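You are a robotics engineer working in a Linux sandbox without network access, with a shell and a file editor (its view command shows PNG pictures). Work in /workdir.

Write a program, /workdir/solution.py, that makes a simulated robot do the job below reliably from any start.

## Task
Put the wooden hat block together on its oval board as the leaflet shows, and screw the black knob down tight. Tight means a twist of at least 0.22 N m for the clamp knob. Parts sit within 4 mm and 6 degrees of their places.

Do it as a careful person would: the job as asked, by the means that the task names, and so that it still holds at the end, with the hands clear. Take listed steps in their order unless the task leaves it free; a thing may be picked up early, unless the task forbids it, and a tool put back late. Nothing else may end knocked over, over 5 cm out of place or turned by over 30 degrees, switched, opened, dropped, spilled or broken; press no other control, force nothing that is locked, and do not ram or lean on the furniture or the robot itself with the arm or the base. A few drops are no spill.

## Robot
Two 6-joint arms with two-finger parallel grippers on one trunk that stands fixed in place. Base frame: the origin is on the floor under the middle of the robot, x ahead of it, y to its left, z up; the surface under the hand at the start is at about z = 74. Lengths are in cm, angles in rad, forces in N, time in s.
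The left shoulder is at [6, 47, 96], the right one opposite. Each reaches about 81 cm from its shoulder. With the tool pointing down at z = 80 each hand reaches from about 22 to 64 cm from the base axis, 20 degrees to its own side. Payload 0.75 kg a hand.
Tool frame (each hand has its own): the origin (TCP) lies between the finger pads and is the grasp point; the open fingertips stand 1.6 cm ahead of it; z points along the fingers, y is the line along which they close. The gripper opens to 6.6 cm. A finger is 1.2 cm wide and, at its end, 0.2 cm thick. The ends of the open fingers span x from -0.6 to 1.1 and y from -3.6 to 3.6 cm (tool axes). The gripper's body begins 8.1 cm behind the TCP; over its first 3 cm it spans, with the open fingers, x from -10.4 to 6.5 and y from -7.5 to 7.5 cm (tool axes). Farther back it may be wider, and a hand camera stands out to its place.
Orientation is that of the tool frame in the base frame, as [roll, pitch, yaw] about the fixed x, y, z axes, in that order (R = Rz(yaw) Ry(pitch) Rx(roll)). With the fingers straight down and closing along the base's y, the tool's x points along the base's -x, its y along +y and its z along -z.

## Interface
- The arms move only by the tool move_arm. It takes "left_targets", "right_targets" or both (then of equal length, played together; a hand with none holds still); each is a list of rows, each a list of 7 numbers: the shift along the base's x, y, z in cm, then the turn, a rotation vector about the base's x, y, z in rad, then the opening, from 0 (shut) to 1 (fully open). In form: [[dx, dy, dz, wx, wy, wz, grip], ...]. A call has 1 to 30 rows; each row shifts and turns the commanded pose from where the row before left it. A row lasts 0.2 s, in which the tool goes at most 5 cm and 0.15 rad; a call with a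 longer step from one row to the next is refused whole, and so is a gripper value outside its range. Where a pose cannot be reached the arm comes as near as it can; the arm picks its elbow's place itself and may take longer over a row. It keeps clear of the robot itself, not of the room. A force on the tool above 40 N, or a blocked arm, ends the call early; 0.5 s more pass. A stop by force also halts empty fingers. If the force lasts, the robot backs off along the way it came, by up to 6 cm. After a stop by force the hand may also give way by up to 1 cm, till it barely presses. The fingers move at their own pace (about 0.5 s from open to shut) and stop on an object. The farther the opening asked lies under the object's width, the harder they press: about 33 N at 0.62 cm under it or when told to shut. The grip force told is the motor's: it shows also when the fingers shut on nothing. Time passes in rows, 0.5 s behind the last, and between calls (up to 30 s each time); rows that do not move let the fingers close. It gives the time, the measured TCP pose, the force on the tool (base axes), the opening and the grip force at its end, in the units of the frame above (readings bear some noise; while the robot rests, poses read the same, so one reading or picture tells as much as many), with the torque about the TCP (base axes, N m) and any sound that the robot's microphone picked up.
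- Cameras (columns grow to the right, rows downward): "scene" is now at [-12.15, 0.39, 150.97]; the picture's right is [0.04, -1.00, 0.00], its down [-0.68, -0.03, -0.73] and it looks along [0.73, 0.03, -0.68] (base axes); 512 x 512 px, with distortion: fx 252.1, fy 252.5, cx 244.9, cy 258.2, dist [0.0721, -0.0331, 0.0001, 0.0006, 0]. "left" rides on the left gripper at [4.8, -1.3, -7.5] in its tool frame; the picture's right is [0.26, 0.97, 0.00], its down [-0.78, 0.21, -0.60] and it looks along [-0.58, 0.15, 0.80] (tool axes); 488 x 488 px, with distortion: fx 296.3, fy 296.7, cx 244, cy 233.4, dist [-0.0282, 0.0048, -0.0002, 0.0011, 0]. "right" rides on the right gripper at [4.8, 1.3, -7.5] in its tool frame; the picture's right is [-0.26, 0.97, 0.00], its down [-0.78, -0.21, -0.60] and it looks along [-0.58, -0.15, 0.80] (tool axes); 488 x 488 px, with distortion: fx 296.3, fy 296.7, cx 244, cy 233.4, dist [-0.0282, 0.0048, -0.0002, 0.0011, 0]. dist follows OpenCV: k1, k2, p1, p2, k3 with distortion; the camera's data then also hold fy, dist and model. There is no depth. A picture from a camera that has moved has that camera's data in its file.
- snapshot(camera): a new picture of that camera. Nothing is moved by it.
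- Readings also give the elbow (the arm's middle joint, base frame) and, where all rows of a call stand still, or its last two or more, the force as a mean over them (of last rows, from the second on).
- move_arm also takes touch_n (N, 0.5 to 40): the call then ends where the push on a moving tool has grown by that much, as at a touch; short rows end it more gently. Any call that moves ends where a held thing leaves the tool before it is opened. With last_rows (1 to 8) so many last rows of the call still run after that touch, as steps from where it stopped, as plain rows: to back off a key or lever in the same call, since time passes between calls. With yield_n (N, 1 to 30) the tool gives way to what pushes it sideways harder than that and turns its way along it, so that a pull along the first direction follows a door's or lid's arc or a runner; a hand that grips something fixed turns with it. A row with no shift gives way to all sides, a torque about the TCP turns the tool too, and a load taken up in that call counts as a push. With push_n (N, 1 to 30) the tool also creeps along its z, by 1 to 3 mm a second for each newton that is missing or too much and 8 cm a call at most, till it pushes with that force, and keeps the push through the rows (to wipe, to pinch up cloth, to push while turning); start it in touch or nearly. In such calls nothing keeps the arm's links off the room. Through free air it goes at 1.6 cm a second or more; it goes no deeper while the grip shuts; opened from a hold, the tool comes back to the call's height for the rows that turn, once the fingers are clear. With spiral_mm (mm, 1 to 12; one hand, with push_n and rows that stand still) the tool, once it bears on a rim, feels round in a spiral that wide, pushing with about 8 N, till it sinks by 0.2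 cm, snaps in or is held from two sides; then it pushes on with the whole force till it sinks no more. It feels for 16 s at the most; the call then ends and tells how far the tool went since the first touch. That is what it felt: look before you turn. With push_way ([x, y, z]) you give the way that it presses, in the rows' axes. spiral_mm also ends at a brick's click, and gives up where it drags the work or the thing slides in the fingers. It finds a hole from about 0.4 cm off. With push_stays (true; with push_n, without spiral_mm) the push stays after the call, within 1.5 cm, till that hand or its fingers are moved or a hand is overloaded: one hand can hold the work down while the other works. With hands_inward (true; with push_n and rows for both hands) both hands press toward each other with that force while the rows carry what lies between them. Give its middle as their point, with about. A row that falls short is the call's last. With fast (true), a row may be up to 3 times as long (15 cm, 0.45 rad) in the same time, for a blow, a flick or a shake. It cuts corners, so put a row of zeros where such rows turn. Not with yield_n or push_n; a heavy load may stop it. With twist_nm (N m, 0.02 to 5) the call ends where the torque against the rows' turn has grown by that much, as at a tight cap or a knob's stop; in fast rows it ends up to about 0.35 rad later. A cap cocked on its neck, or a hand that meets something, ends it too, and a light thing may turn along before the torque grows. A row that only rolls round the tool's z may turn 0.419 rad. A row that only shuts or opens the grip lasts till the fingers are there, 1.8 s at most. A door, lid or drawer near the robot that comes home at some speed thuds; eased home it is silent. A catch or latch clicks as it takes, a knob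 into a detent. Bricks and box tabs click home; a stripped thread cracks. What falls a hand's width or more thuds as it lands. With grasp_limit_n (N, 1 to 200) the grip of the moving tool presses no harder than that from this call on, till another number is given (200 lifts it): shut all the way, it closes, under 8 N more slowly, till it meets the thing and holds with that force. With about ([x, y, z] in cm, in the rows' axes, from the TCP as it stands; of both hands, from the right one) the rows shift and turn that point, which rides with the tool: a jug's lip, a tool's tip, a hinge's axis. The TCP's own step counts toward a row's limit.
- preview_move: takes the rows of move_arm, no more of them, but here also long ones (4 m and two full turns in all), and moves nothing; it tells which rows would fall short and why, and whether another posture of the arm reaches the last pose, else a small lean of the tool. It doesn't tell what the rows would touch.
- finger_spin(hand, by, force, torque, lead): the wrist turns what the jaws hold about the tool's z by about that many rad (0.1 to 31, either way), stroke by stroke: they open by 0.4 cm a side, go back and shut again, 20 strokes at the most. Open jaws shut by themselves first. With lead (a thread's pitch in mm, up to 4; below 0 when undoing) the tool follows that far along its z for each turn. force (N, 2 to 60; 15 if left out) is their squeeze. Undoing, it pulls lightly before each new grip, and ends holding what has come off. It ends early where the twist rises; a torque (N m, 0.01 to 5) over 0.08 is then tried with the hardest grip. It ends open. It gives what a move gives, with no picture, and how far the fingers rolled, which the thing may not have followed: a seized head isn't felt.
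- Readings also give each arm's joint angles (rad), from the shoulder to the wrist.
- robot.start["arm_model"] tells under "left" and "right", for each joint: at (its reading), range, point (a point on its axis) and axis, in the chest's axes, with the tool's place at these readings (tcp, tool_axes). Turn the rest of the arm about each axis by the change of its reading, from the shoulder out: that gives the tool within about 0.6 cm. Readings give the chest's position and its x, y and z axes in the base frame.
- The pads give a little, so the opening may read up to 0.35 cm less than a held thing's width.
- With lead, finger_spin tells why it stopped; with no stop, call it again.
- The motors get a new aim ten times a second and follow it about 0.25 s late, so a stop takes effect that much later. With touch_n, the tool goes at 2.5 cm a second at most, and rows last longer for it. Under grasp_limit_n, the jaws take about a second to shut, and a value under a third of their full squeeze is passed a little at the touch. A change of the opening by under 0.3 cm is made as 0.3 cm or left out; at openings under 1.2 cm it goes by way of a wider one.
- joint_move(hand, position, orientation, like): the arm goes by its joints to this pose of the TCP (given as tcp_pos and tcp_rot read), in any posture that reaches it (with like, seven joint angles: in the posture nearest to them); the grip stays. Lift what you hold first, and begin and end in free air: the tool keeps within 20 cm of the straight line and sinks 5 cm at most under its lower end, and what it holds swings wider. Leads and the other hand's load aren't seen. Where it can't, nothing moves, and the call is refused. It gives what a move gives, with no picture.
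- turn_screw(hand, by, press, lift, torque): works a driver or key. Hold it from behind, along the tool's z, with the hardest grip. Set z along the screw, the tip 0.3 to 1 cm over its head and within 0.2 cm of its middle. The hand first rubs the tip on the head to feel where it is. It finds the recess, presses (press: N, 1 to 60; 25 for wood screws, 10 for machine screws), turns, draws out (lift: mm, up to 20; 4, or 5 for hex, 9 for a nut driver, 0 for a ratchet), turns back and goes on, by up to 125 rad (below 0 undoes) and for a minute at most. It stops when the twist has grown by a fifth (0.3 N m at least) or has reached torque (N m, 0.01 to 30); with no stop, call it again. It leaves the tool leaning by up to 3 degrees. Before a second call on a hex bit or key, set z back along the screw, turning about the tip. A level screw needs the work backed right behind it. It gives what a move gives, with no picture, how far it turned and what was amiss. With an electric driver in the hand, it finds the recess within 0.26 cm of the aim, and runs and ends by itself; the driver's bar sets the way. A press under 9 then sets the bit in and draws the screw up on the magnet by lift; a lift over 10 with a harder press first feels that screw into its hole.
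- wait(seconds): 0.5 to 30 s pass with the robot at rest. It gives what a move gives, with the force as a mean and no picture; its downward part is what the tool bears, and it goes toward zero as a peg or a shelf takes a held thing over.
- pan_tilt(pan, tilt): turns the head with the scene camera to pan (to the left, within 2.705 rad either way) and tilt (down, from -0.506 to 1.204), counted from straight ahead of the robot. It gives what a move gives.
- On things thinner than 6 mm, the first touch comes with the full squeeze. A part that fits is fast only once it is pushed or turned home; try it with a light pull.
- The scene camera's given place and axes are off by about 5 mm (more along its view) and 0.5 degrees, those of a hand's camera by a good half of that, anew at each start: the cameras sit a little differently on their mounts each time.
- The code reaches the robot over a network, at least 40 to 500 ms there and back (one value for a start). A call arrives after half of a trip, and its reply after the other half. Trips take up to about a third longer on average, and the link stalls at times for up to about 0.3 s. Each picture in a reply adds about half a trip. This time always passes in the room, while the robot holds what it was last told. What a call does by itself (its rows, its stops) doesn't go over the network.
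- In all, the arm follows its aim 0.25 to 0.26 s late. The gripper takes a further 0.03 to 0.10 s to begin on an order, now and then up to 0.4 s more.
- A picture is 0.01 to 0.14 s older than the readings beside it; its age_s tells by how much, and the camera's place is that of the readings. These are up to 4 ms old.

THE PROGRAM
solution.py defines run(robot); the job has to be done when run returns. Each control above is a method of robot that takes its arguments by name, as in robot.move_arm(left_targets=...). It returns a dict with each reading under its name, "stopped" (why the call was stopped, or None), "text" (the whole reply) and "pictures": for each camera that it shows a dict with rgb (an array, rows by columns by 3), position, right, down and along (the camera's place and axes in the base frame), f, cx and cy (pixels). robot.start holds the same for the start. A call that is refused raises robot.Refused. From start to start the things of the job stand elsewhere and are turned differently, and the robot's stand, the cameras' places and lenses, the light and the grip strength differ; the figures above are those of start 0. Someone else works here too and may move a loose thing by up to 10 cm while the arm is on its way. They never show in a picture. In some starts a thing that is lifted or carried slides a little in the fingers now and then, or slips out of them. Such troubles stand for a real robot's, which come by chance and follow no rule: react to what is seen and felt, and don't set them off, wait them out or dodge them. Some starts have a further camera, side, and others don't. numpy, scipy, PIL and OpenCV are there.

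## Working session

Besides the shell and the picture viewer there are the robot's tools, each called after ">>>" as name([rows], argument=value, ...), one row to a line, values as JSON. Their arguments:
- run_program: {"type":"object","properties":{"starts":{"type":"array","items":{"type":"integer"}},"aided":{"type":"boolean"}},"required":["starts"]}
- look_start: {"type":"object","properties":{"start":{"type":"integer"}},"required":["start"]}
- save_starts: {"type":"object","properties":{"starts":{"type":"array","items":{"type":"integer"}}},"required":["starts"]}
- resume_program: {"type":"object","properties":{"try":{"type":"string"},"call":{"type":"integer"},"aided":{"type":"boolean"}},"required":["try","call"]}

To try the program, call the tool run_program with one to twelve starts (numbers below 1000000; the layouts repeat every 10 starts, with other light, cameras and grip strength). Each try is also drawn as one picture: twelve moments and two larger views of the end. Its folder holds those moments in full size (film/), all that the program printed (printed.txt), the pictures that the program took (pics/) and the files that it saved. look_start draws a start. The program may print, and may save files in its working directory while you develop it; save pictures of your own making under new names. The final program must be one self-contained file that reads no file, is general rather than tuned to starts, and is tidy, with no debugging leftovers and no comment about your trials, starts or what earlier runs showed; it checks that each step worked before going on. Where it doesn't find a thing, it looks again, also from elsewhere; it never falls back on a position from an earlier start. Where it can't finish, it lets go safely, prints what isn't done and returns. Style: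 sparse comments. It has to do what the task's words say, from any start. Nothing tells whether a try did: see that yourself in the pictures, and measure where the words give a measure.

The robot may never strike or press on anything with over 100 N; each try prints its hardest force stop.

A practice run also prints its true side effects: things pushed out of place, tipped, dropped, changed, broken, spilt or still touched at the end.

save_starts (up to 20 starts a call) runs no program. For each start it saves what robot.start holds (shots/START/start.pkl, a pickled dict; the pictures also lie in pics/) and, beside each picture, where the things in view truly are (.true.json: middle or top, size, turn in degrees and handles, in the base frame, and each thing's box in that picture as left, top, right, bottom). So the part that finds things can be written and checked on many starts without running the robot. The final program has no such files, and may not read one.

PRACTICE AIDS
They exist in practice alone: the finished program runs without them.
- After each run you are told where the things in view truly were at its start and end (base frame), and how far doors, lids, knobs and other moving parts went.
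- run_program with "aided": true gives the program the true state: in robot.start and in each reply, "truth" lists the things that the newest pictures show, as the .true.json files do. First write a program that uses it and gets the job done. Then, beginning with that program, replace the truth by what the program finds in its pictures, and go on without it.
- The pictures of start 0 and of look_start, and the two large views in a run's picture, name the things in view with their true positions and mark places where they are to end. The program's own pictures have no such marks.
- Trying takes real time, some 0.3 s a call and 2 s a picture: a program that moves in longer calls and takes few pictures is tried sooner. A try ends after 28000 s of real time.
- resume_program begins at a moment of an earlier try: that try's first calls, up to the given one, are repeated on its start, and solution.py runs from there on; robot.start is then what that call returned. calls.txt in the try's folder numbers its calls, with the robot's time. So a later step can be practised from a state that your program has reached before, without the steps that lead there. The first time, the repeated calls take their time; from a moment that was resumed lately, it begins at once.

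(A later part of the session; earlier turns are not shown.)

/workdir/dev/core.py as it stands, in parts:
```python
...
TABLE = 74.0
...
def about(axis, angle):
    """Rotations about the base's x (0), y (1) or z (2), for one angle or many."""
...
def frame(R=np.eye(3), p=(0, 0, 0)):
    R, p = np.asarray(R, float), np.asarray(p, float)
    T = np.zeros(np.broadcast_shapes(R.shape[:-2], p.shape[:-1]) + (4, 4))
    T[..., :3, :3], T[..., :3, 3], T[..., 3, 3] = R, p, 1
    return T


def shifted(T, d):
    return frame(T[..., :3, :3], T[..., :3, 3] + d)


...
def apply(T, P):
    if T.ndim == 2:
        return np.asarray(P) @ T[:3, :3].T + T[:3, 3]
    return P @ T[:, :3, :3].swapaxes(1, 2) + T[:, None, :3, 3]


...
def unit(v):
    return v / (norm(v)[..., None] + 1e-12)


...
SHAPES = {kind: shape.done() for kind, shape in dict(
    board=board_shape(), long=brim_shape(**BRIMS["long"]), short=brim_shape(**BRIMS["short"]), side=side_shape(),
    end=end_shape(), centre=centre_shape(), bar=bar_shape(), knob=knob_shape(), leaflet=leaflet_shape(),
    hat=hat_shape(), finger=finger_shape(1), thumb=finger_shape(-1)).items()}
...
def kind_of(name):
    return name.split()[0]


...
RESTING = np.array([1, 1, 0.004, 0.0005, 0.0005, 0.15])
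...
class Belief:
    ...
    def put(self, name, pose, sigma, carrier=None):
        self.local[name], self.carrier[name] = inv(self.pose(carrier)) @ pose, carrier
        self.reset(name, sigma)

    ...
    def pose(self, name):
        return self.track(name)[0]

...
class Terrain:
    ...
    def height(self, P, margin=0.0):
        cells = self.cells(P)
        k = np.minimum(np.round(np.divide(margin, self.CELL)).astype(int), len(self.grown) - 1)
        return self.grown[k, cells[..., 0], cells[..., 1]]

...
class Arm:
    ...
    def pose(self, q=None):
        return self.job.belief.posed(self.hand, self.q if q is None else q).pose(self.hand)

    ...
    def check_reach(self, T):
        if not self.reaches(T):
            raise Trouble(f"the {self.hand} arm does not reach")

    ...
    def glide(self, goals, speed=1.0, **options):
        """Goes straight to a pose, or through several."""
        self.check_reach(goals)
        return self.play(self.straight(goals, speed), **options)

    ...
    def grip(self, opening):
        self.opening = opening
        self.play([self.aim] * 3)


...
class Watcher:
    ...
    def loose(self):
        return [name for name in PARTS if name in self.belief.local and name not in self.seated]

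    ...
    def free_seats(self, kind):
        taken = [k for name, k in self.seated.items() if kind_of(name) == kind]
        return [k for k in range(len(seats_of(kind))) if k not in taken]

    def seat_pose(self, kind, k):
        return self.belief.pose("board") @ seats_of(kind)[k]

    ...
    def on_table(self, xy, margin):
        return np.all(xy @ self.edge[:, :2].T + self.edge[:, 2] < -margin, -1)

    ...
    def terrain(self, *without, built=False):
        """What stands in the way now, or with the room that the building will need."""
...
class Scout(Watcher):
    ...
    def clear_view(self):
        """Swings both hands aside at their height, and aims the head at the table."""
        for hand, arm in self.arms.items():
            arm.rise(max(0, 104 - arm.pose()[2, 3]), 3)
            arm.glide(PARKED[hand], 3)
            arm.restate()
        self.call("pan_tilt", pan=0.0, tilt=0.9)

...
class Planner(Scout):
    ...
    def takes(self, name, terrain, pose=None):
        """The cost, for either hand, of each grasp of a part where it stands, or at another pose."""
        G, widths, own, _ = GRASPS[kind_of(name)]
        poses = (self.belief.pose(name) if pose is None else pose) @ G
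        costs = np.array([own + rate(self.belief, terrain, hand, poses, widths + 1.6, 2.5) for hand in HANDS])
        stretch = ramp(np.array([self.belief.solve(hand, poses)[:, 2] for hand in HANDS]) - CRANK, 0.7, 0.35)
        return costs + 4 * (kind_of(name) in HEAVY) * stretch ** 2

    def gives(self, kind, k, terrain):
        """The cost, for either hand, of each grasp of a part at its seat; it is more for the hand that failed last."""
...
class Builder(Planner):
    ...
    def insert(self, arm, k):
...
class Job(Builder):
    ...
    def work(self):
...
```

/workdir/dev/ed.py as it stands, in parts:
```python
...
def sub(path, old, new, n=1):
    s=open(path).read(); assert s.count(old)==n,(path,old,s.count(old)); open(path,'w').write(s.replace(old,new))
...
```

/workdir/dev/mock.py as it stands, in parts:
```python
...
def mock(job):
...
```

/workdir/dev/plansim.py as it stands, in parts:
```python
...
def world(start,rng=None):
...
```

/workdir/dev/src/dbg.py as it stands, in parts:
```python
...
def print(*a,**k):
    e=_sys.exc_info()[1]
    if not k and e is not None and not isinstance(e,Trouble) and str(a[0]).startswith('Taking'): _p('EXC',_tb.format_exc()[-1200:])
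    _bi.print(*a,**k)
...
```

```bash
cd /workdir/dev; sed -n 925,1196p src/4_job.py
```

```text
        self.audit(*ends)

    def slide_board(self, shift):
        """Takes the board low on its rod and slides it over the table."""
        R, pose = pointings(np.radians(np.arange(-60, 61, 10))), self.belief.pose("board")
        arm, T = self.reach_in(frame(R, apply(pose, 6 * UP) - R @ PINCH), 3.6, 9)
        arm.check_reach(shifted(T, shift))
        arm.glide(T, 0.7)
        arm.grip(0)
        if arm.width > 0.3:
            before = arm.pose()
            arm.glide(shifted(T, shift), 0.5)
            self.belief.put("board", shifted(pose, (arm.pose() - before)[:3, 3] * (1, 1, 0)), RESTING)
        arm.grip(3.6)
        arm.rise(9)
        self.checked = False

    def audit(self, *suspects):
        """Checks the parts on the board, from a second side before one counts as out of place, and mends faults."""
        doubtful, missing = set(self.seated), None
        suspects = [*suspects, *(name for name in self.seated if not self.in_place(name))]
        for shot in self.overviews(*suspects[:1]):
            amiss = self.observe(shot, ["board", *self.seated])[1].union(suspects)
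            unseen = {name for name in doubtful & amiss if not self.gauge(shot, name, self.seated[name])}
            missing = unseen if missing is None else missing & unseen
            doubtful = {name for name in doubtful if name in missing or not self.in_place(name)}
            if not doubtful:
                break
        if missing is None:
            raise Trouble("the hands' cameras do not see the board")
        self.checked, self.faults = True, doubtful
        for name in sorted(doubtful):
            self.mended[name] += 1
            miss, tries = self.miss(name, self.seated[name]), self.mended[name]
            if tries > 4 or self.twist:
                continue
            if name in missing:
                self.lose(name)
                self.dropped.add(name)
            elif kind_of(name) in PUSH_AT and miss[2] > 0.3 and tries < 3:
                return self.push_down(name)
            elif self.cramps(name) and miss[2] < 0.3:
                return self.spread(1.1 + 0.3 * tries)
            elif np.isfinite(self.plan(name, self.seated[name]).cost):
                del self.seated[name]

    def dislodge(self, name):
        """Rolls or drags a part that no grasp gets at with the shut fingertips, and leaves it to be found anew."""
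        terrain, before = self.terrain(name), self.belief.pose(name)
        flick = self.flick(kind_of(name), before, terrain)
        stroke = flick or np.isinf(self.takes(name, terrain)).all() and self.drag(name, terrain)
        if not stroke:
            self.lose(name)
            raise Trouble(f"the {title(name)} is out of reach")
        arm, path = self.work_with(stroke[0]), stroke[1]
        arm.opening = OPEN
        arm.travel(shifted(path[0], 4.5 * UP))
        self.inspect(self.look(arm.hand), name)
        arm.grip(0)
        touch = apply(path[0], PINCH)
        path = shifted(path, apply(self.belief.pose(name) @ inv(before), touch) - touch)
        arm.settle(shifted(path[0], 2.5 * UP), 0.2)
        arm.glide(path[0], 0.4)
        self.belief.put(name, shifted(before, (path[-1] - path[0])[:3, 3] * (1, 1, 0)), FREE)
        self.lose(name)
        self.dropped.add(name)
        if not arm.play(arm.solve(path[1:-1]) if flick else arm.paced(path[:-1], 0.8)):
            arm.glide(path[-1], 0.6)
        arm.rise(9)

    def step(self, kind):
        """Moves one part: to its seat if possible, else to a better place on the table."""
        if all(kind_of(name) != kind for name in self.loose()):
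            return self.hunt(next(name for name in self.lost() if kind_of(name) == kind))
        shift = self.board_shift() if kind in BRIMS else None
        if shift is not None:
            return self.slide_board(shift)
        name, k, aside = self.choose(kind)
        if k is None:
            return self.dislodge(name)
        plan, above = self.approach(name, k, aside)
        arm = self.pick(name, plan, above)
        if plan.stop is None:
            self.insert(arm, k)
        else:
            self.set_down(arm, plan.stop)
            self.shunted[name] += aside


# ---------------------------------------------------------------- the job

TURN_STEP, KNOB_GAPE = 0.135, 5.6
# Readings of the twist include the wrist's friction: what counts as resisting, as tight, and as surely tight.
FIRM, TIGHT, VERY_TIGHT = 0.18, 0.26, 0.34


class Job(Builder):
    """Builds in the leaflet's order, screws the knob down, and recovers from what goes wrong."""

    def __init__(self, robot):
        super().__init__(robot)
        self.suspects = []

    def stroke(self, steps):
        """The hand and a clockwise run of up to so many grips on the knob, in the frame of its seat."""
        seat, terrain, best = self.seat_pose("knob", 0), self.terrain(KNOB), (-np.inf, None, None)
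        for hand, lean in itertools.product(HANDS, np.radians(np.arange(-42, 43, 3))):
            R = about(2, -TURN_STEP * np.arange(96)) @ DOWN @ about(1, lean)
            grips = frame(R, 0.65 * UP - R @ PINCH)
            q = self.belief.solve(hand, shifted(seat @ grips, 3.4 * UP))
            good = (strain(q) < 1.0) & (headroom(terrain, hand, shifted(seat @ grips, 0.4 * UP), KNOB_GAPE) < 0)
            cuts = np.nonzero(~good[1:] | ~good[:-1] | (np.abs(np.diff(q, axis=0)).max(1) > 0.3))[0] + 1
            run = max(np.split(np.arange(96), cuts), key=len)
            run = run[max(0, len(run) - steps) // 2:][:steps]
            merit = np.log(len(run)) - 1.5 * abs(lean) - 0.5 * strain(q[run]).mean()
            if len(run) > 5 and merit > best[0]:
                best = merit, hand, grips[run]
        if best[1] is None:
            raise Trouble("no hand can turn the knob")
        return best[1:]

    def knob_height(self, hand):
        self.belief.loosen(KNOB, (0, 0, 0.08, 0, 0, 0))
        for doubt in (0.1, 0.3):
            self.belief.loosen("board", RESTING * doubt)
            if KNOB in self.observe(self.look(hand), ["board", *self.seated])[0] and self.in_place(KNOB):
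                return max(0, self.miss(KNOB, 0)[2])
        raise Trouble("the knob is not on the rod")

    def turn(self, arm, path, rows):
        """Turns the gripped knob along a path till it resists. Gives how many rows it went, and the twists felt."""
        twists = []
        for done in range(1, len(path), rows):
            stop = arm.play(path[done:done + rows])
            axis = self.reading(arm.hand)[:3, 2]
            twists.append(axis @ self.reply[arm.hand + "_moment"] / axis[2])
            astray = norm(gap(arm.pose(), arm.pose(arm.aim))[:2]) > 0.5
            if stop or astray or twists[-1] > VERY_TIGHT or sum(twist > FIRM for twist in twists[-3:]) > 1:
                break
        return done + rows, twists

    def screw(self, steps):
        """Turns the knob stroke by stroke, till it resists in one fresh grip after another. Gives their twists."""
        hand, grips = self.stroke(steps)
        arm, peaks = self.work_with(hand), [0]

        def poses(height):
            return shifted(self.seat_pose("knob", 0) @ grips, height * UP)

        arm.opening = KNOB_GAPE
        arm.travel(poses(3.2)[0])
        for _ in range(int(70 / (len(grips) * TURN_STEP)) + 12):
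            height = self.knob_height(hand)
            if min(peaks[-3:]) > VERY_TIGHT or min(peaks[-5:]) > FIRM:
                break
            arm.settle(poses(height + 1.7)[0], 0.25, 2)
            arm.glide(poses(height)[0], 0.7)
            arm.grip(0)
            if abs(arm.width - 3.5) > 0.4:
                arm.grip(KNOB_GAPE)
                raise Trouble("the grasp of the knob failed")
            done, twists = self.turn(arm, arm.solve(poses(height - 0.1)), 3)
            peaks.append(max(twists[:3]) if height < 0.4 else 0)
            arm.grip(KNOB_GAPE)
            arm.rise(2.5)
            arm.play(arm.solve(poses(height + 2.5)[np.r_[min(done, len(grips)) - 1:0:-1, 0, 0, 0]]))
        if height > 0.4:
            raise Trouble("the knob does not go down")
        return peaks

    def tighten(self):
        """Runs the knob down in long strokes. Unless it is then surely tight, short and more upright ones follow."""
        peaks = self.screw(41)
        if min(peaks[-3:]) <= VERY_TIGHT:
            peaks += self.screw(8)
        self.twist, self.checked = max(peaks), False

    def put_aside(self, arm):
        """Stands the load on a free part of the table, or lays it there as it hangs."""
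        name, kind, terrain = arm.load, kind_of(arm.load), self.terrain(arm.load)
        k, held = self.free_seats(kind)[0], inv(self.belief.local[name])
        gives = shortlist(self.gives(kind, k, terrain)) or shortlist([GRASPS[kind][2]] * 2)
        for attitude in (np.eye(3), self.belief.pose(name)[:3, :3]):
            plan = self.by_stop(name, k, [Plan(0, arm.hand)], gives, terrain, held=held, attitude=attitude)
            if np.isfinite(plan.cost):
                return self.set_down(arm, plan.stop)
        raise Trouble(f"there is no room to put the {title(name)} down")

    def recover(self):
        """Lifts the hands out of the work and empties them."""
        for arm in self.arms.values():
            name = arm.load
            if name and not arm.holds:
                arm.load = None
                k = self.nearest_seat(name)
                if norm(self.miss(name, k)[:2]) < 1.5:
                    self.belief.put(name, self.seat_pose(kind_of(name), k), SEATED, "board")
                    self.seated[name], self.suspects = k, [name]
                else:
                    self.lose(name)
                    self.dropped.add(name)
            if "board" in self.belief.local:
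                need = arm.need(self.terrain(arm.load), arm.pose()[None])[0]
                if need > 0:
                    arm.rise(min(need, 15), 1.0)
            if arm.load:
                self.put_aside(arm)

    def advance(self):
        """Does the next thing that is needed. Gives whether all is done."""
        if "board" not in self.belief.local:
            self.clear_view()
        self.survey()
        kind = next((kind_of(name) for name in PARTS if name not in self.seated), None)
        unsought = [name for name in self.lost() if name not in self.hunted]
        if len(self.calibrated) < 2:
            for hand in sorted(set(HANDS) - self.calibrated):
                self.calibrate(hand)
            self.checked = True
        elif unsought:
            self.hunt(unsought[0])
        elif not self.checked:
            self.audit(*self.suspects)
            self.suspects = []
        elif kind:
            self.step(kind)
            self.checked &= kind != "bar"
        elif not self.twist:
            self.tighten()
        else:
            return True

    def give_up(self):
        """Lets a load down onto what is under it, and draws the hands back."""
        for arm in self.arms.values():
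                if arm.load:
                    skin = apply(self.belief.pose(arm.load), SHAPES[kind_of(arm.load)].skin)
                    drop = self.terrain(arm.load).shortfall(skin, np.zeros(len(skin))).clip(max=0)
                    arm.glide(shifted(arm.pose(), drop * UP), 0.5)
                    self.let_go(arm, self.belief.pose(arm.load), FREE)
            self.park()

    def work(self):
        idle, most, shaken = 0, 0, False
        while idle < 45:
            try:
                if shaken:
                    self.recover()
                shaken = False
                if self.advance():
                    break
            except Exception as trouble:
                print(f"Taking it up afresh: {trouble}.")
                shaken, self.checked = True, False
            idle, most = 0 if len(self.seated) > most else idle + 1, max(most, len(self.seated))
        else:
            self.give_up()
        self.report()

    def report(self):
        open_points = [f"a {title(name)} is not in its place" for name in PARTS
                       if name not in self.seated or name in self.faults]
        if self.twist < TIGHT:
            open_points.append("the knob is not known to be tight")
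        print("Not done: " + "; ".join(open_points) + "." if open_points
              else f"The hat block is together, and the knob resisted {self.twist:.2f} N m.")


def run(robot):
    Job(robot).work()
```

```bash
cd /workdir/dev; cat mockb.py; cat ed.py; cat build.py; cat smoke.py | head -40
```

```text
"""mockb.py seeds: the mock with the board (or, for odd hundreds, one part) moved by up to 10 cm"""
from mock import *
def clear(job,n,T,m=.5):
    sk=apply(T,SHAPES[kind_of(n)].skin); rim=sk[:,:2]
    return job.terrain(n).height(rim,m).max()<TABLE+.1 and job.on_table(rim,0).all()
core.print=lambda *a:None
for a in sys.argv[1:]:
    seed=int(a); job=world(seed%10); mock(job); t=time.time(); rng=np.random.default_rng(seed); job.calibrated={'left','right'}
    n='board' if seed//100%2==0 else PARTS[rng.integers(len(PARTS))]
    for _ in range(200):
        T0=job.belief.pose(n); d=rng.uniform(4,10); an=rng.uniform(0,2*np.pi)
        T=shifted(frame(about(2,rng.normal(0,.15))@T0[:3,:3],T0[:3,3]),(d*np.cos(an),d*np.sin(an),0))
        if seed==49: T=frame(about(2,np.radians(-86)),(55.3,19.6,74.2)); break
        if clear(job,n,T): break
    else: T=T0
    job.belief.put(n,T,RESTING); S=job.slide_board
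    def slide(d,job=job,S=S):
        job.out.append('SLIDE %s'%d[:2]); job.want=.6; S(d)
    job.slide_board=slide
    job.clear_view(); job.work()
    print(a,n,'(%.0f %.0f)>(%.0f %.0f %.0f)'%(*T0[:2,3],*T[:2,3],yaw(T)),'robot %.0fs'%(job.rows*.2),'cpu %.0fs'%(time.time()-t),'OK' if job.twist else 'FAIL',[x for x in dict.fromkeys(job.out) if x[1]!='/'],flush=True)
B,V,M,J,D=('/workdir/dev/src/'+f for f in ('1_base.py','2_vision.py','3_motion.py','4_job.py','dbg.py'))
def sub(path, old, new, n=1):
    s=open(path).read(); assert s.count(old)==n,(path,old,s.count(old)); open(path,'w').write(s.replace(old,new))
def between(path,a,b,new):
    s=open(path).read(); i=s.index(a); j=s.index(b,i); open(path,'w').write(s[:i]+new+s[j:])
import sys,glob
src=''.join(open(f).read() for f in sorted(glob.glob('/workdir/dev/src/[0-9]_*.py')))
open('/workdir/dev/core.py','w').write(src)
mode=sys.argv[1] if len(sys.argv)>1 else None
if mode=='final': open('/workdir/solution.py','w').write(src)
elif mode: open('/workdir/solution.py','w').write(src+'\n\n'+open('/workdir/dev/src/dbg.py').read()+''.join('\n\n'+open(f).read() for f in sys.argv[2:]))
import sys,os,pickle,glob,tempfile
src=open('/workdir/solution.py').read()
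st=pickle.load(open(sorted(glob.glob('/workdir/shots/*/start.pkl'))[0],'rb'))
os.chdir(tempfile.mkdtemp())
class R:
    class Refused(Exception): pass
    start=st; n=0
    def __getattr__(s,n):
        def f(**k):
            R.n+=1
            if R.n>3: raise KeyboardInterrupt('smoke end')
            return {**st,'stopped':None,'text':''}
        return f
g={'__name__':'nowhere'}
exec(compile(src,'solution','exec'),g)
try: g['run'](R())
except KeyboardInterrupt as e: print('ok',e)
print(os.listdir('.'), open('log.txt').read()[:500] if os.path.exists('log.txt') else '')
```

```bash
cd /workdir/dev; python build.py; time python mockb.py 63 77 2>&1 | tail -40 | cut -c1-250
```

```text
63 board (49 4)>(56 4 -105) robot 254s cpu 13s FAIL ['SLIDE [-6. -2.]', "!the long brim piece is out of reach ['work', 'advance', 'step', 'dislodge']"]
77 board (48 -3)>(40 -6 -160) robot 536s cpu 24s FAIL ["!the crease bar is out of reach ['work', 'advance', 'step', 'dislodge']"]
real	0m38.580s
user	0m36.197s
sys	0m3.072s
```

```bash
cd /workdir/dev; cat mock.py | cut -c1-260
```

```text
import sys; sys.path.insert(0,'/workdir/dev')
from plansim import *
import core, traceback
def mock(job):
    job.rows=0; job.looks=0; job.out=[]
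    def call(control,**k):
        for h,arm in job.arms.items():
            if h+'_targets' in k:
                job.rows+=len(k[h+'_targets'])+2.5; job.belief.joints[h]=arm.aim.copy()
                w=arm.opening if arm.opening>0 else job.want
                job.reply[h+'_grip_width']=w
        job.reply.update(stopped=None,text=''); return job.reply
    job.reply=dict(job.reply); job.call=call
    def look(c): job.looks+=1; return 1
    job.look=look; job.observe=lambda shot,names,*a:(set(names),set()); job.inspect=lambda *a:None
    job.watch=lambda arm:(look(0),1)[1]; job.survey=lambda *a:(look(0),job.park()); job.calibrate=job.calibrated.add
    def gauge(shot,name,k,*a):
        job.belief.put(name,job.seat_pose(kind_of(name),k),SEATED,'board'); return True
    job.gauge=gauge
    P=job.pick
    def pick(name,plan,above):
        job.want=GRASPS[kind_of(name)][1][plan.grasp]-.1
        if plan.stop is not None: job.out.append('%s(%.0f %.0f)>(%.0f %.0f)'%(name,*job.belief.pose(name)[:2,3],*plan.stop[:2,3]))
        return P(name,plan,above)
    job.pick=pick
    def turn(arm,path,rows):
        arm.play(path[1:]); job.out.append('%s/%d lean %.0f'%(arm.hand[0],len(path),np.degrees(np.arccos(min(1,-arm.pose(path[0])[2,2]))))); return len(path),[.5]
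    job.turn=turn
    def ti(s,*a):
        job.out.append('!%s %s'%(a[0],[f.name for f in traceback.extract_stack()][-5:-1]))
    Trouble.__init__=ti
def perturb(job,a):
    rng=np.random.default_rng(int(a))
    for n in PARTS:
        for _ in range(20):
            T=job.belief.pose(n); T=shifted(frame(about(2,rng.normal(0,.4))@T[:3,:3],T[:3,3]),np.r_[rng.uniform(-5,5,2),0])
            sk=apply(T,SHAPES[kind_of(n)].skin)
            if job.terrain(n).shortfall(sk*(1,1,0)+TABLE*UP,np.zeros(len(sk)),1)<.1 and job.on_table(sk[:,:2],1).all() and min(norm(T[:2,3]-s[:2]) for s in SHOULDERS.values())<74:
                job.belief.put(n,T,RESTING); break
if __name__=='__main__':
  core.print=lambda *a:None
  for a in sys.argv[1:]:
    start=int(a)%10; job=world(start); mock(job); t=time.time()
    if int(a)>=100: perturb(job,a)
    job.clear_view(); job.work()
    print(a,'robot %.0fs'%(job.rows*.2),'looks',job.looks,'cpu %.0fs'%(time.time()-t),'OK' if job.twist else 'FAIL',list(dict.fromkeys(job.out)),flush=True)
```

```bash
cd /workdir/dev; cat > /tmp/e1.py <<'EOF'
from ed import *
sub(J,'''        arm.check_reach(shifted(T, shift))
        arm.glide(T, 0.7)
        arm.grip(0)
        if arm.width > 0.3:
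            before = arm.pose()
            arm.glide(shifted(T, shift), 0.5)
''','''        # The arm trails its aim while it drags the board, and is eased before it lets go.
        goal = shifted(T, shift + 1.8 * unit(shift))
        arm.check_reach(goal)
        arm.glide(T, 0.7)
        arm.grip(0)
        if arm.width > 0.3:
            before = arm.pose()
            arm.glide(goal, 0.5)
            arm.glide(arm.pose(), 0.5)
''')
EOF
python /tmp/e1.py 2>&1 || PYTHONPATH=. python /tmp/e1.py; python build.py
cat > /tmp/x1.py <<'EOF'
import sys; sys.path.insert(0,'/workdir/dev')
from mock import *
def clear(job,n,T,m=.5):
    sk=apply(T,SHAPES[kind_of(n)].skin); rim=sk[:,:2]
    return job.terrain(n).height(rim,m).max()<TABLE+.1 and job.on_table(rim,0).all()
core.print=lambda *a:None
for a in sys.argv[1:]:
    seed=int(a); job=world(seed%10); mock(job); rng=np.random.default_rng(seed); job.calibrated={'left','right'}
    n='board'
    for _ in range(200):
        T0=job.belief.pose(n); d=rng.uniform(4,10); an=rng.uniform(0,2*np.pi)
        T=shifted(frame(about(2,rng.normal(0,.15))@T0[:3,:3],T0[:3,3]),(d*np.cos(an),d*np.sin(an),0))
        if clear(job,n,T): break
    job.belief.put(n,T,RESTING); S=job.slide_board
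    def slide(d,job=job,S=S):
        job.out.append('SLIDE %s'%d[:2]); job.want=.6; S(d)
    job.slide_board=slide
    Dl=job.dislodge
    def dis(name):
        t=job.terrain(name); kind=kind_of(name)
        print('board',job.belief.pose('board')[:2,3].round(1),'part',name,job.belief.pose(name)[:2,3].round(1),'seated',list(job.seated))
        print(' takes',job.takes(name,t).min(1))
        for k in job.free_seats(kind): print(' gives',k,job.seat_pose(kind,k)[:3,3].round(1),job.gives(kind,k,t).min(1),job.gives(kind,k,job.terrain(*job.loose())).min(1))
        print(' loose',[(m,job.belief.pose(m)[:2,3].round(0).tolist()) for m in job.loose()])
        raise KeyboardInterrupt
    job.dislodge=dis
    try: job.clear_view(); job.work()
    except KeyboardInterrupt: pass
    print(a,job.out)
EOF
python /tmp/x1.py 63 77 | cut -c1-400
```

```text
Traceback (most recent call last):
  File "/tmp/e1.py", line 1, in <module>
    from ed import *
ModuleNotFoundError: No module named 'ed'
63 ['SLIDE [-6. -2.]', 'side 2(65 -31)>(52 -28)', 'end 1(70 21)>(44 22)', 'l/15 lean 24', 'l/15 lean 24', 'l/15 lean 24']
board [39.7 -6. ] part bar 1 [48.6 28.5] seated ['long 2', 'long 1', 'short 1', 'short 2', 'side 2', 'side 1', 'end 1', 'end 2', 'centre 1']
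 takes [ 0. inf]
 gives 0 [39.7 -6.  84.2] [inf  0.] [inf  0.]
 gives 1 [39.7 -6.  84.2] [inf  0.] [inf  0.]
 loose [('bar 1', [49.0, 28.0]), ('knob 1', [49.0, 47.0])]
77 []
```

```bash
cd /workdir; grep -n "1.8 \* unit" dev/src/4_job.py; ls runs | tail -5; ls runs/066* | head; ls runs/066*/* | head -30; cat dev/res.py | cut -c1-200; cat dev/judge.py | cut -c1-200; sed -n 1,140p dev/src/dbg.py | cut -c1-220
```

```text
932:        goal = shifted(T, shift + 1.8 * unit(shift))
064_start57
066_start15
066_start32
066_start49
066_start52
runs/066_start15:
calls.txt
cp_0.pkl
cp_28.pkl
cp_37.pkl
cp_41.pkl
cp_66.pkl
cp_77.pkl
cp_82.pkl
film
runs/066_start15/calls.txt
runs/066_start15/cp_0.pkl
runs/066_start15/cp_28.pkl
runs/066_start15/cp_37.pkl
runs/066_start15/cp_41.pkl
runs/066_start15/cp_66.pkl
runs/066_start15/cp_77.pkl
runs/066_start15/cp_82.pkl
runs/066_start15/film.png
runs/066_start15/log.pkl
runs/066_start15/log.txt
runs/066_start15/printed.txt
runs/066_start15/solution.py
runs/066_start32/calls.txt
runs/066_start32/cp_0.pkl
runs/066_start32/cp_144.pkl
runs/066_start32/cp_247.pkl
runs/066_start32/cp_252.pkl
runs/066_start32/cp_278.pkl
runs/066_start32/cp_31.pkl
runs/066_start32/cp_310.pkl
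runs/066_start32/cp_355.pkl
runs/066_start32/cp_381.pkl
runs/066_start32/cp_443.pkl
runs/066_start32/cp_448.pkl
runs/066_start32/cp_479.pkl
runs/066_start32/cp_483.pkl
runs/066_start32/cp_513.pkl
runs/066_start32/cp_558.pkl
runs/066_start32/cp_58.pkl
"""res.py CODE RUN:CALL [RUN:CALL ...]"""
import sys,base64,subprocess,zlib,pickle
code=sys.argv[1]; blobs=[]
for a in sys.argv[2:]:
    run,n=a.split(':'); raw=open(f'/workdir/runs/{run}/cp_{n}.pkl','rb').read(); r=pickle.loads(raw)['reply']
    blobs.append((r['left_tcp_pos']+r['right_tcp_pos']+[r['time_s']],int(n),base64.b64encode(zlib.compress(raw)).decode()))
body=''.join('    '+l+'\n' for l in code.split('\n'))
open('/tmp/xr.py','w').write(f"import base64 as _b64, zlib as _zl\n_BLOBS={blobs!r}\ndef _main(robot):\n    r=robot.start; _,n,blob=min(_BLOBS,key=lambda b:norm(np.subtract(b[0],[*r['left_tcp_pos'],*r
subprocess.run(['python','/workdir/dev/build.py','dbg','/tmp/xr.py']); print(len(open('/workdir/solution.py').read()))
"""judge.py < lines 'start: x y yaw | kind x y z yaw; ...'"""
import sys, numpy as np
SEAT=dict(long=((0,8.78),76.9),short=((10.65,0),76.9),side=((0,5.2),80.4),end=((6.55,0),80.0),centre=((0,0),80.0),bar=((0,0),85.2),knob=((0,0),87.2))
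for line in sys.stdin:
    if not line.strip(): continue
    name,rest=line.split(':'); b,parts=rest.split('|'); bx,by,ba=map(float,b.split()); a=np.radians(ba)
    R=np.array([[np.cos(a),np.sin(a)],[-np.sin(a),np.cos(a)]]); worst=[]
    for p in parts.split(';'):
        k,x,y,z,yaw=p.split(); d=np.abs(R@[float(x)-bx,float(y)-by]); (s,h)=SEAT[k]
        worst.append((np.linalg.norm([*(d-s),float(z)-h]),0 if k=='knob' else abs((float(yaw)-ba+90)%180-90),k))
    m=max(worst); print(name,'worst %.2f cm (%s), %.0f deg, %d parts listed'%(m[0],m[2],max(w[1] for w in worst),len(worst)))
import pickle as _pk, os as _os, time as _tm, traceback as _tb, functools as _ft, sys as _sys
np.set_printoptions(precision=3, suppress=True, linewidth=200)
_NAMES={'block board':'board','long brim piece':'long','short brim piece':'short','crown side piece':'side','crown end piece':'end','centre block':'centre','dark crease bar':'bar','clamp knob':'knob'}
_S=dict(n=0,log=[],job=None,truth=None,t0=_tm.time(),t=0)
def _slim(r):
    r=dict(r)
    if r.get('pictures'): r['pictures']={c:{**p,'rgb':cv2.imencode('.jpg',np.asarray(p['rgb'],np.uint8),[1,98,cv2.IMWRITE_JPEG_SAMPLING_FACTOR,cv2.IMWRITE_JPEG_SAMPLING_FACTOR_444])[1]} for c,p in r['pictures'].items()}
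    return r
class _Rec:
    def __init__(s,r): s._r=r; s.start=r.start; s.Refused=r.Refused; _S['log'].append(('start',{},dict(r.start)))
    def __getattr__(s,n):
        if n.startswith('_'): raise AttributeError(n)
        def f(**k):
            _S['n']+=1
            try: r=getattr(s._r,n)(**k)
            except s.Refused as e:
                _S['log'].append((n,k,str(e))); _p('REFUSED',n,e); raise
            _S['log'].append((n,k,_slim(r))); _S['t']=r.get('time_s',_S['t'])
            if r.get('truth'): _S['truth']=r['truth']
            extra=[l[:200] for l in r['text'].split('\n') if l.strip() and not l.startswith(('left_','right_','chest','head','time')) and 'joints allow' not in l and n!='snapshot']
            extra=[l for l in extra if not l.startswith(('stops so far','stopped in'))]
            if r.get('stopped') or extra: _p('NOTE',n,(r.get('stopped') or '')[:100],extra[:4])
            return r
        return f
_LOG=open('log.txt','w') if __name__!='core' else None
def _p(*a): print('%4d %6.1f'%(_S['n'],_S['t']),*a,file=_LOG,flush=True)
def _P(*a): _p(*a); print(_S['n'],*a)
def _f(m): return '(%.2f %.2f %.2f | %.1f %.1f %.1f)'%(*m[:3],*np.degrees(m[3:]))
def _xy(T): return '(%.1f %.1f %.1f %.0f)'%(*T[:3,3],np.degrees(np.arctan2(T[1,0],T[0,0])))
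def _wrap(cls,name,after=None,before=None):
    if not hasattr(cls,name): return
    old=getattr(cls,name)
    def new(s,*a,**k):
        if before: before(s,*a,**k)
        r=old(s,*a,**k)
        if after: after(s,r,*a,**k)
        return r
    setattr(cls,name,new)
def _keep(job,shot,tag):
    _S.setdefault('views',[]).append((_S['n'],tag,shot.camera,copy.copy(job.belief).__dict__|dict(P=job.belief.P.astype(np.float32),slot=dict(job.belief.slot),local=dict(job.belief.local),carrier=dict(job.belief.carrier)
_fit=fit
def fit(belief,shot,names,widest=10.0):
    r=_fit(belief,shot,names,widest); _S['shares']=r[1]; return r
def _sh(): return ' '.join('%s:%.2f/%d'%(n.replace(' ',''),*v) for n,v in _S.get('shares',{}).items())
_wrap(Job,'observe',lambda s,r,shot,names,*a:(_keep(s,shot,'observe'),_p('  observe',shot.camera[:5],_sh(),'AMISS %s'%r[1] if r[1] else '')))
_wrap(Job,'look',lambda s,r,c:_S.update(shot=r))
_wrap(Job,'inspect',lambda s,r,shot,name:(_keep(s,shot,'inspect'),_p('  inspect',name,_xy(s.belief.pose(name)))))
def _survey(s,r,*a):
    _keep(s,_S['shot'],'survey'); _p('survey',' '.join(n.replace(' ','')+_xy(s.belief.pose(n)) for n in bodies(s.belief) if n not in s.seated and s.belief.carrier[n] is None),'LOST %s'%s.lost() if s.lost() else '')
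_wrap(Job,'survey',_survey)
_wrap(Job,'calibrate',lambda s,r,h:_p('calibrated',h,s.belief.offsets[h][:9],'sd',np.sqrt(np.diag(s.belief.P))[s.belief.slot[h]][:9],'mount',_f(gap(s.belief.local[h+' camera'],s.mounts[h]))))
def _appr(s,r,name,k,aside):
    r=r[0]; G=GRASPS[kind_of(name)][0][r[2]]
    _p('PICK',name,k,'aside' if aside else '','%.2f'%r[0],r[1],'at',apply(G,PINCH).round(1),'lean %.0f'%np.degrees(np.arcsin(G[2,0])),_xy(s.belief.pose(name)),'' if r[3] is None else 'stop '+_xy(r[3]))
_wrap(Job,'approach',_appr)
def _tmiss(s,name,k):
    tr=_S['truth'] or []; P=lambda t:frame(about(2,np.radians(t['yaw'])),[*t['centre'][:2],t['foot_top_z'][0]])
    b=[t for t in tr if t['name']=='block board']; ps=[t for t in tr if _NAMES.get(t['name'])==kind_of(name)]
    if not b or not ps: return 'T?'
    B=frame(P(b[0])[:3,:3],[*b[0]['centre'][:2],74.2])
    if (B[:3,0]@s.belief.pose('board')[:3,0])<0: B=B@frame(about(2,np.pi))
    ms=[(gap(inv(B@seats_of(kind_of(name))[k])@P(t),np.eye(4)),t) for t in ps]; m,t=min(ms,key=lambda m:norm(m[0][:3]))
    if kind_of(name) in('centre','bar'): m[5]=(m[5]+np.pi/2)%np.pi-np.pi/2
    return 'T(%.2f %.2f %.2f | tilt %s yaw %.0f)'%(*m[:3],t.get('tilt'),np.degrees(m[5]))
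_wrap(Job,'gauge',lambda s,r,shot,name,k,*a:(_keep(s,shot,'gauge'),_p('GAUGE',name,r,_f(s.miss(name,k)) if name in s.belief.local else '',_tmiss(s,name,k),_sh())))
_wrap(Job,'gather',lambda s,r,shot,*a:_keep(s,shot,'gather'))
_wrap(Job,'audit',lambda s,r,*a:_p('AUDIT',a,s.faults,' '.join(n.replace(' ','')+_f(s.miss(n,j)) for n,j in s.seated.items())))
_wrap(Job,'hunt',None,lambda s,n:_P('HUNT',n))
_wrap(Job,'slide_board',lambda s,r,d:_P('SLID',_xy(s.belief.pose('board'))),lambda s,d:_P('SLIDE',d,_xy(s.belief.pose('board'))))
_wrap(Job,'spread',None,lambda s,d:_P('SPREAD',d))
_wrap(Job,'push_down',None,lambda s,n:_P('PUSH',n))
_wrap(Job,'dislodge',lambda s,r,n:_P('DISLODGED',_trs(s,n)),lambda s,n:_P('DISLODGE',n,_core(s,n),'flick' if s.flick(kind_of(n),s.belief.pose(n),s.terrain(n)) else 'drag'))
_wrap(Arm,'feel_about',lambda s,r:_p('FELT',_f(gap(s.pose(),s.pose(s.aim)))))
import builtins as _bi
def print(*a,**k):
    e=_sys.exc_info()[1]
    if not k and e is not None and not isinstance(e,Trouble) and str(a[0]).startswith('Taking'): _p('EXC',_tb.format_exc()[-1200:])
    _bi.print(*a,**k)
_wrap(Job,'find_board',lambda s,r,shot:_p('FOUND BOARD',_xy(s.belief.pose('board'))))
_wrap(Job,'stroke',lambda s,r,*a:_p('STROKE',r[0],len(r[1]),'lean %.0f'%np.degrees(np.arccos(-r[1][0,2,2]))))
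_wrap(Job,'knob_height',lambda s,r,h:_p('KNOB est %.2f'%r,_tr('knob'),_tr('bar'),_f(s.miss(KNOB,0))))
_wrap(Job,'turn',lambda s,r,arm,*a:_p('TURN',r[0],np.round(r[1],2),'w',arm.width,s.reply[arm.hand+'_grasp_force'],_f(gap(arm.pose(),arm.pose(arm.aim)))))
_Trouble_init=Trouble.__init__
def _ti(s,*a):
    _Trouble_init(s,*a); j=_S.get('job')
    _p('TROUBLE',a,[f.name for f in _tb.extract_stack() if f.name not in('new','_ti')][-7:],[(arm.load,_xy(j.belief.pose(arm.load)),arm.width) for arm in j.arms.values() if arm.load] if j else '')
Trouble.__init__=_ti
def _watch(s,r,arm):
    n=arm.load; k=min((0,1),key=lambda k:norm(s.miss(n,k)))
    _p('  held',n,'w %.2f'%arm.width,'in hand',_f(gap(s.belief.local[n],_S.get('held',s.belief.local[n]))),'slack',_f(s.belief.offsets[arm.hand][9:]),r,'miss',_f(s.miss(n,k)) if norm(s.miss(n,k)[:2])<5 else '')
_wrap(Job,'watch',_watch,lambda s,arm:_S.update(held=s.belief.local[arm.load].copy()))
_wrap(Arm,'settle',lambda s,r,goal,*a:_p('  settle',_S['n']-_S['n0'],_f(gap(s.pose(),goal)),'lag',(s.lag*1000).round()),lambda s,*a:_S.update(n0=_S['n']))
_wrap(Arm,'glide',lambda s,r,goal,*a,**k:_p('  glide',_f(gap(s.pose(),np.reshape(goal,(-1,4,4))[-1])),'F',s.job.reply[s.hand+'_force']))
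_wrap(Arm,'rise',lambda s,r,*a:_p('  rise',_f(gap(s.pose(),s.pose(s.aim))),'lag',(s.lag*1000).round()))
_wrap(Arm,'grip',lambda s,r,o,**k:_p('  grip %.2f -> %.2f'%(o,s.width),s.job.reply[s.hand+'_grasp_force']))
def _pack(v):
    if isinstance(v,Shot): return {'__shot__':{**v.__dict__,'image':cv2.imencode('.jpg',(v.image*.8+.5).clip(0,255).astype(np.uint8),[1,97,cv2.IMWRITE_JPEG_SAMPLING_FACTOR,cv2.IMWRITE_JPEG_SAMPLING_FACTOR_444])[1]}}
    if type(v) is dict: return {k:_pack(x) for k,x in v.items()}
    if type(v) in (list,tuple): return type(v)(_pack(x) for x in v)
    return v
def _unpack(v):
    if type(v) is dict and '__shot__' in v:
        s=Shot.__new__(Shot); s.__dict__.update(v['__shot__']); s.image=cv2.imdecode(s.image,1).astype(np.float32)/np.float32(.8); return s
    if type(v) is dict: return {k:_unpack(x) for k,x in v.items()}
    if type(v) in (list,tuple): return type(v)(_unpack(x) for x in v)
    return v
def _dump(s,file,**more):
    d={**s.__dict__,'robot':None,'reply':{k:v for k,v in s.reply.items() if k!='pictures'},'belief':s.belief.__dict__,
       'arms':{h:{k:v for k,v in a.__dict__.items() if k!='job'} for h,a in s.arms.items()},**more}
    d['lenses']={h:copy.copy(x) for h,x in s.lenses.items()}
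    for x in d['lenses'].values(): x.image=x.image[:8,:8]
    try: _pk.dump(_pack(d),open(file%_S['n'],'wb'))
    except Exception as e: _p('NO CHECKPOINT',e)
def _core(s,name):
    if name not in s.belief.local: return ''
    T=s.belief.pose(name); P=apply(T,SHAPES[kind_of(name)].A)
    return 'core %s tilt %.0f yaw %.0f'%(((P.min(0)+P.max(0))/2).round(1),np.degrees(np.arccos(np.clip(T[2,2],-1,1))),np.degrees(np.arctan2(T[1,0],T[0,0])))
def _trs(s,name):
    ts=[t for t in (_S['truth'] or []) if _NAMES.get(t['name'])==kind_of(name)]
    return ' '.join('T%s tilt %s yaw %s'%(t['centre'],t.get('tilt'),t['yaw']) for t in ts)
_wrap(Job,'spot',lambda s,r,shot,name,at:(_keep(s,shot,'spot'),_p('SPOT',name,r,_core(s,name),_trs(s,name))),lambda s,shot,name,at:_dump(s,'sp_%d.pkl',args=(shot,name,at),truth=_S['truth']))
def _checkpoint(s,*a):
    _S['job']=s; _dump(s,'cp_%d.pkl'); _p('CHECKPOINT',a,'real %.0f'%(_tm.time()-_S['t0']))
_wrap(Job,'advance',None,_checkpoint)
def _restore(robot,blob,n):
    job=Job.__new__(Job); job.__dict__.update(_unpack(_pk.loads(blob))); job.robot=robot
    b=Belief(); b.__dict__.update(job.belief); job.belief=b
    for h,d in list(job.arms.items()):
        a=Arm.__new__(Arm); a.sense=np.zeros(6); a.halted=False; a.__dict__.update(d); a.job=job; job.arms[h]=a
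    for s in (job.scene,job.scene_before): s is None or s.__dict__.setdefault('gain',job.gains['scene'])
    job.__dict__.setdefault('suspects',[]); job.__dict__.setdefault('shunted',collections.Counter()); job.__dict__.setdefault('balked',{}); _S['n']=_S['base']=n; _S['job']=job; return job
def _tr(word):
    return [(t['foot_top_z'][0],t['yaw']) for t in (_S['truth'] or []) if word in t['name']]
_main=run
def run(robot):
    try: _main(_Rec(robot))
    except Exception: print(''.join(l for l in _tb.format_exc().splitlines(True) if 'in new' not in l and 'r=old' not in l and '^^' not in l)[-900:])
    finally:
        _P('END t %.0f'%_S['t'],'real %.0f cpu %.0f'%(_tm.time()-_S['t0'],_tm.process_time()))
        _pk.dump(dict(log=_S['log'],views=_S.get('views',[]),base=_S.get('base',0)),open('log.pkl','wb'))
```

```bash
cd /workdir; for r in runs/06[1-6]_*/log.txt runs/05*/log.txt; do grep -h "GAUGE end" $r | sed -E 's/ +/ /g' | cut -c1-130 | sed "s|^|$(dirname $r | cut -c6-) |"; done | tail -50; grep -n -B14 "GAUGE end" runs/066_start52/log.txt | grep -v observe | cut -c1-200 | head -60
```

```text
062_start32  397 780.8 GAUGE end 2 True (0.05 0.02 -0.00 | 0.0 -0.0 -1.1) T(-0.03 0.11 0.00 | tilt 0 yaw 0) board:0.91/22 long1:1.00/44 long2:
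066_start32  513 1029.9 GAUGE end 1 True (0.09 -0.13 -0.01 | 0.0 -0.0 0.6) T(0.07 -0.15 0.00 | tilt 0 yaw 1) board:0.97/48 long1:1.00/4 long2:
066_start32  558 1120.6 GAUGE end 2 True (0.17 -0.05 0.01 | 0.0 -0.0 -0.3) T(0.18 -0.05 0.00 | tilt 0 yaw 0) board:0.99/44 long1:1.00/52 long2
066_start49  296 613.6 GAUGE end 2 True (-0.60 -0.15 1.01 | 0.2 -0.2 -0.2) T(-0.93 -0.20 0.00 | tilt 0 yaw 0) end2:0.56/108
066_start49  298 616.4 GAUGE end 2 True (-0.89 -0.17 -0.00 | -0.0 0.0 0.3) T(-0.93 -0.20 0.00 | tilt 0 yaw 0) board:0.98/62 long2:0.89/58 long
066_start49  301 625.9 GAUGE end 2 True (-0.88 -0.17 0.00 | -0.0 0.0 -0.3) T(-0.93 -0.20 0.00 | tilt 0 yaw 0) board:0.94/75 long2:0.95/37 long
066_start49  318 665.1 GAUGE end 2 True (-0.08 -0.07 0.00 | -0.0 0.0 -0.6) T(-0.13 -0.10 0.00 | tilt 0 yaw -1) board:0.99/65 long2:0.92/60 lon
066_start49  390 802.8 GAUGE end 1 True (0.10 0.05 0.01 | -0.0 -0.0 1.2) T(0.07 0.00 0.00 | tilt 0 yaw 1) board:0.82/17 long2:0.97/30 long1:0.
066_start52  377 855.2 GAUGE end 2 True (0.07 -0.32 0.00 | 0.0 -0.0 -2.3) T(0.06 -0.35 0.00 | tilt 0 yaw -2) board:0.98/9 long2:0.99/17 long1:
066_start52  404 908.2 GAUGE end 1 True (0.03 -0.21 0.00 | 0.0 0.0 -1.7) T(0.07 -0.25 0.00 | tilt 0 yaw -1) board:0.97/47 long2:1.00/62 long1:
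066_start52  708 1513.8 GAUGE end 2 True (0.09 -0.36 0.00 | 0.0 -0.0 -2.0) T(0.06 -0.35 0.00 | tilt 0 yaw -2) board:0.97/61 long2:1.00/52 long
066_start52  711 1523.9 GAUGE end 2 True (0.01 -0.36 0.00 | -0.0 -0.0 -1.1) T(0.06 -0.35 0.00 | tilt 0 yaw -2) board:1.00/36 long2:1.00/33 lon
367- 367  837.8   held end 2 w 5.05 in hand (0.00 0.01 0.00 | -0.1 0.0 0.0) slack (0.00 -0.00 0.02 | 0.0 0.1 -0.0) 4 miss (-0.26 -0.17 10.17 | 0.5 0.2 -1.4)
368- 368  840.9   glide (-0.03 0.05 0.14 | -0.2 -0.2 0.0) F [1.7, 1.5, 2.7]
370- 369  840.9   held end 2 w 5.05 in hand (0.00 0.00 0.00 | -0.1 -0.0 0.1) slack (0.02 0.01 0.01 | 0.0 0.2 -0.0) 4 miss (-0.18 -0.32 8.14 | 0.3 -0.0 -1.4)
371- 370  844.8   glide (-0.04 0.03 0.13 | -0.2 -0.2 -0.1) F [0.4, 1.4, 2.7]
372- 371  846.7   glide (0.01 0.05 0.06 | -0.2 -0.5 0.0) F [1.4, 1.1, 1.9]
373- 372  848.7   glide (0.06 0.08 0.11 | 0.1 -0.3 -0.1) F [0.5, 1.7, 2.3]
374- 373  850.9   glide (0.11 0.06 -0.24 | 0.2 -0.3 -0.0) F [7.7, 11.7, -1.7]
376- 374  850.9   held end 2 w 5.05 in hand (-0.02 0.01 -0.01 | 0.0 -0.1 -0.1) slack (0.04 -0.01 -0.01 | 0.1 0.1 -0.0) 4 miss (0.18 -0.28 0.15 | 0.0 0.3 -1.3)
377- 375  853.1   grip 6.05 -> 6.05 0.0
378- 376  855.2   rise (-0.13 -0.18 -0.43 | -0.6 0.2 0.2) lag [  0. -27.  -3.  -1.  -3.  -1.]
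381: 377  855.2 GAUGE end 2 True (0.07 -0.32 0.00 | 0.0 -0.0 -2.3) T(0.06 -0.35 0.00 | tilt 0 yaw -2) board:0.98/9 long2:0.99/17 long1:1.00/53 short1:1.00/102 side1:0.99/72 side2:0.98/56 end2:0.98/96
--
399- 394  892.0   held end 1 w 5.08 in hand (0.00 -0.01 0.00 | 0.1 0.0 -0.0) slack (0.01 0.01 -0.06 | 0.1 0.1 0.0) 7 miss (-0.13 -0.22 10.33 | -0.5 -0.4 -1.3)
400- 395  895.2   glide (-0.01 0.05 0.06 | -0.3 -0.4 -0.1) F [1.1, -0.3, 1.8]
402- 396  895.2   held end 1 w 5.08 in hand (-0.01 0.00 -0.00 | -0.0 -0.1 -0.0) slack (0.01 0.02 -0.03 | -0.0 0.1 0.0) 6 miss (-0.12 -0.13 8.07 | -0.2 -0.3 -1.3)
403- 397  897.7   glide (-0.14 0.10 0.10 | -0.3 -0.4 -0.2) F [1.3, 0.0, 1.3]
404- 398  899.7   glide (0.03 0.06 0.07 | -0.3 -0.3 -0.3) F [0.5, -0.4, 1.8]
405- 399  901.7   glide (0.11 0.02 0.16 | -0.2 -0.2 0.2) F [0.9, 0.1, 2.6]
406- 400  903.9   glide (-0.21 0.12 -0.10 | 0.3 0.2 0.1) F [-6.7, 4.2, 0.5]
408- 401  903.9   held end 1 w 5.08 in hand (-0.01 0.00 0.01 | -0.0 -0.0 0.0) slack (-0.00 0.00 -0.05 | 0.0 -0.0 0.0) 6 miss (0.14 -0.02 0.15 | 0.3 0.2 -1.3)
409- 402  906.0   grip 6.60 -> 6.58 0.0
410- 403  908.2   rise (-0.10 0.19 -0.39 | 0.3 0.3 0.3) lag [ -5. -28.  -4.   5.   5.  -5.]
413: 404  908.2 GAUGE end 1 True (0.03 -0.21 0.00 | 0.0 0.0 -1.7) T(0.07 -0.25 0.00 | tilt 0 yaw -1) board:0.97/47 long2:1.00/62 long1:0.90/10 short2:1.00/94 side1:0.98/66 side2:1.00/111 end2:0.95/33 
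--
609- 697 1493.8   settle 1 (0.13 0.13 0.09 | 0.2 -0.0 -0.4) lag [ -5.  -6. -31.   1.  12.  -6.]
610- 698 1495.6   glide (0.16 0.11 0.22 | 0.1 -0.1 -0.3) F [1.3, -0.3, 2.6]
611- 699 1497.1   grip 0.00 -> 3.49 26.7
612- 700 1498.5 TURN 4 [0.55] w 3.44 26.3 (-0.11 -0.11 0.16 | 0.2 0.3 3.2)
613- 701 1500.1   grip 5.60 -> 5.64 0.1
614- 702 1501.7   rise (-0.05 0.12 -0.29 | 0.7 0.7 -0.3) lag [ -5.  -6. -31.   1.  12.  -6.]
616- 704 1503.6 KNOB est 0.12 [(86.2, -121.0)] [(84.2, 2.0)] (-0.00 -0.00 0.12 | -0.5 1.9 -179.1)
617- 704 1503.6 CHECKPOINT () real 1931
619- 706 1508.9 survey leaflet(79.1 9.0 74.0 -80) hat(82.1 51.0 74.0 0) board(42.1 6.6 74.2 4) 
623: 708 1513.8 GAUGE end 2 True (0.09 -0.36 0.00 | 0.0 -0.0 -2.0) T(0.06 -0.35 0.00 | tilt 0 yaw -2) board:0.97/61 long2:1.00/52 long1:0.97/45 short2:1.00/4 short1:0.98/70 side1:0.94/54 side2:1.00/54
627: 711 1523.9 GAUGE end 2 True (0.01 -0.36 0.00 | -0.0 -0.0 -1.1) T(0.06 -0.35 0.00 | tilt 0 yaw -2) board:1.00/36 long2:1.00/33 long1:0.95/55 short1:0.97/68 side1:0.98/34 side2:0.72/81 end2:0.80/27
```

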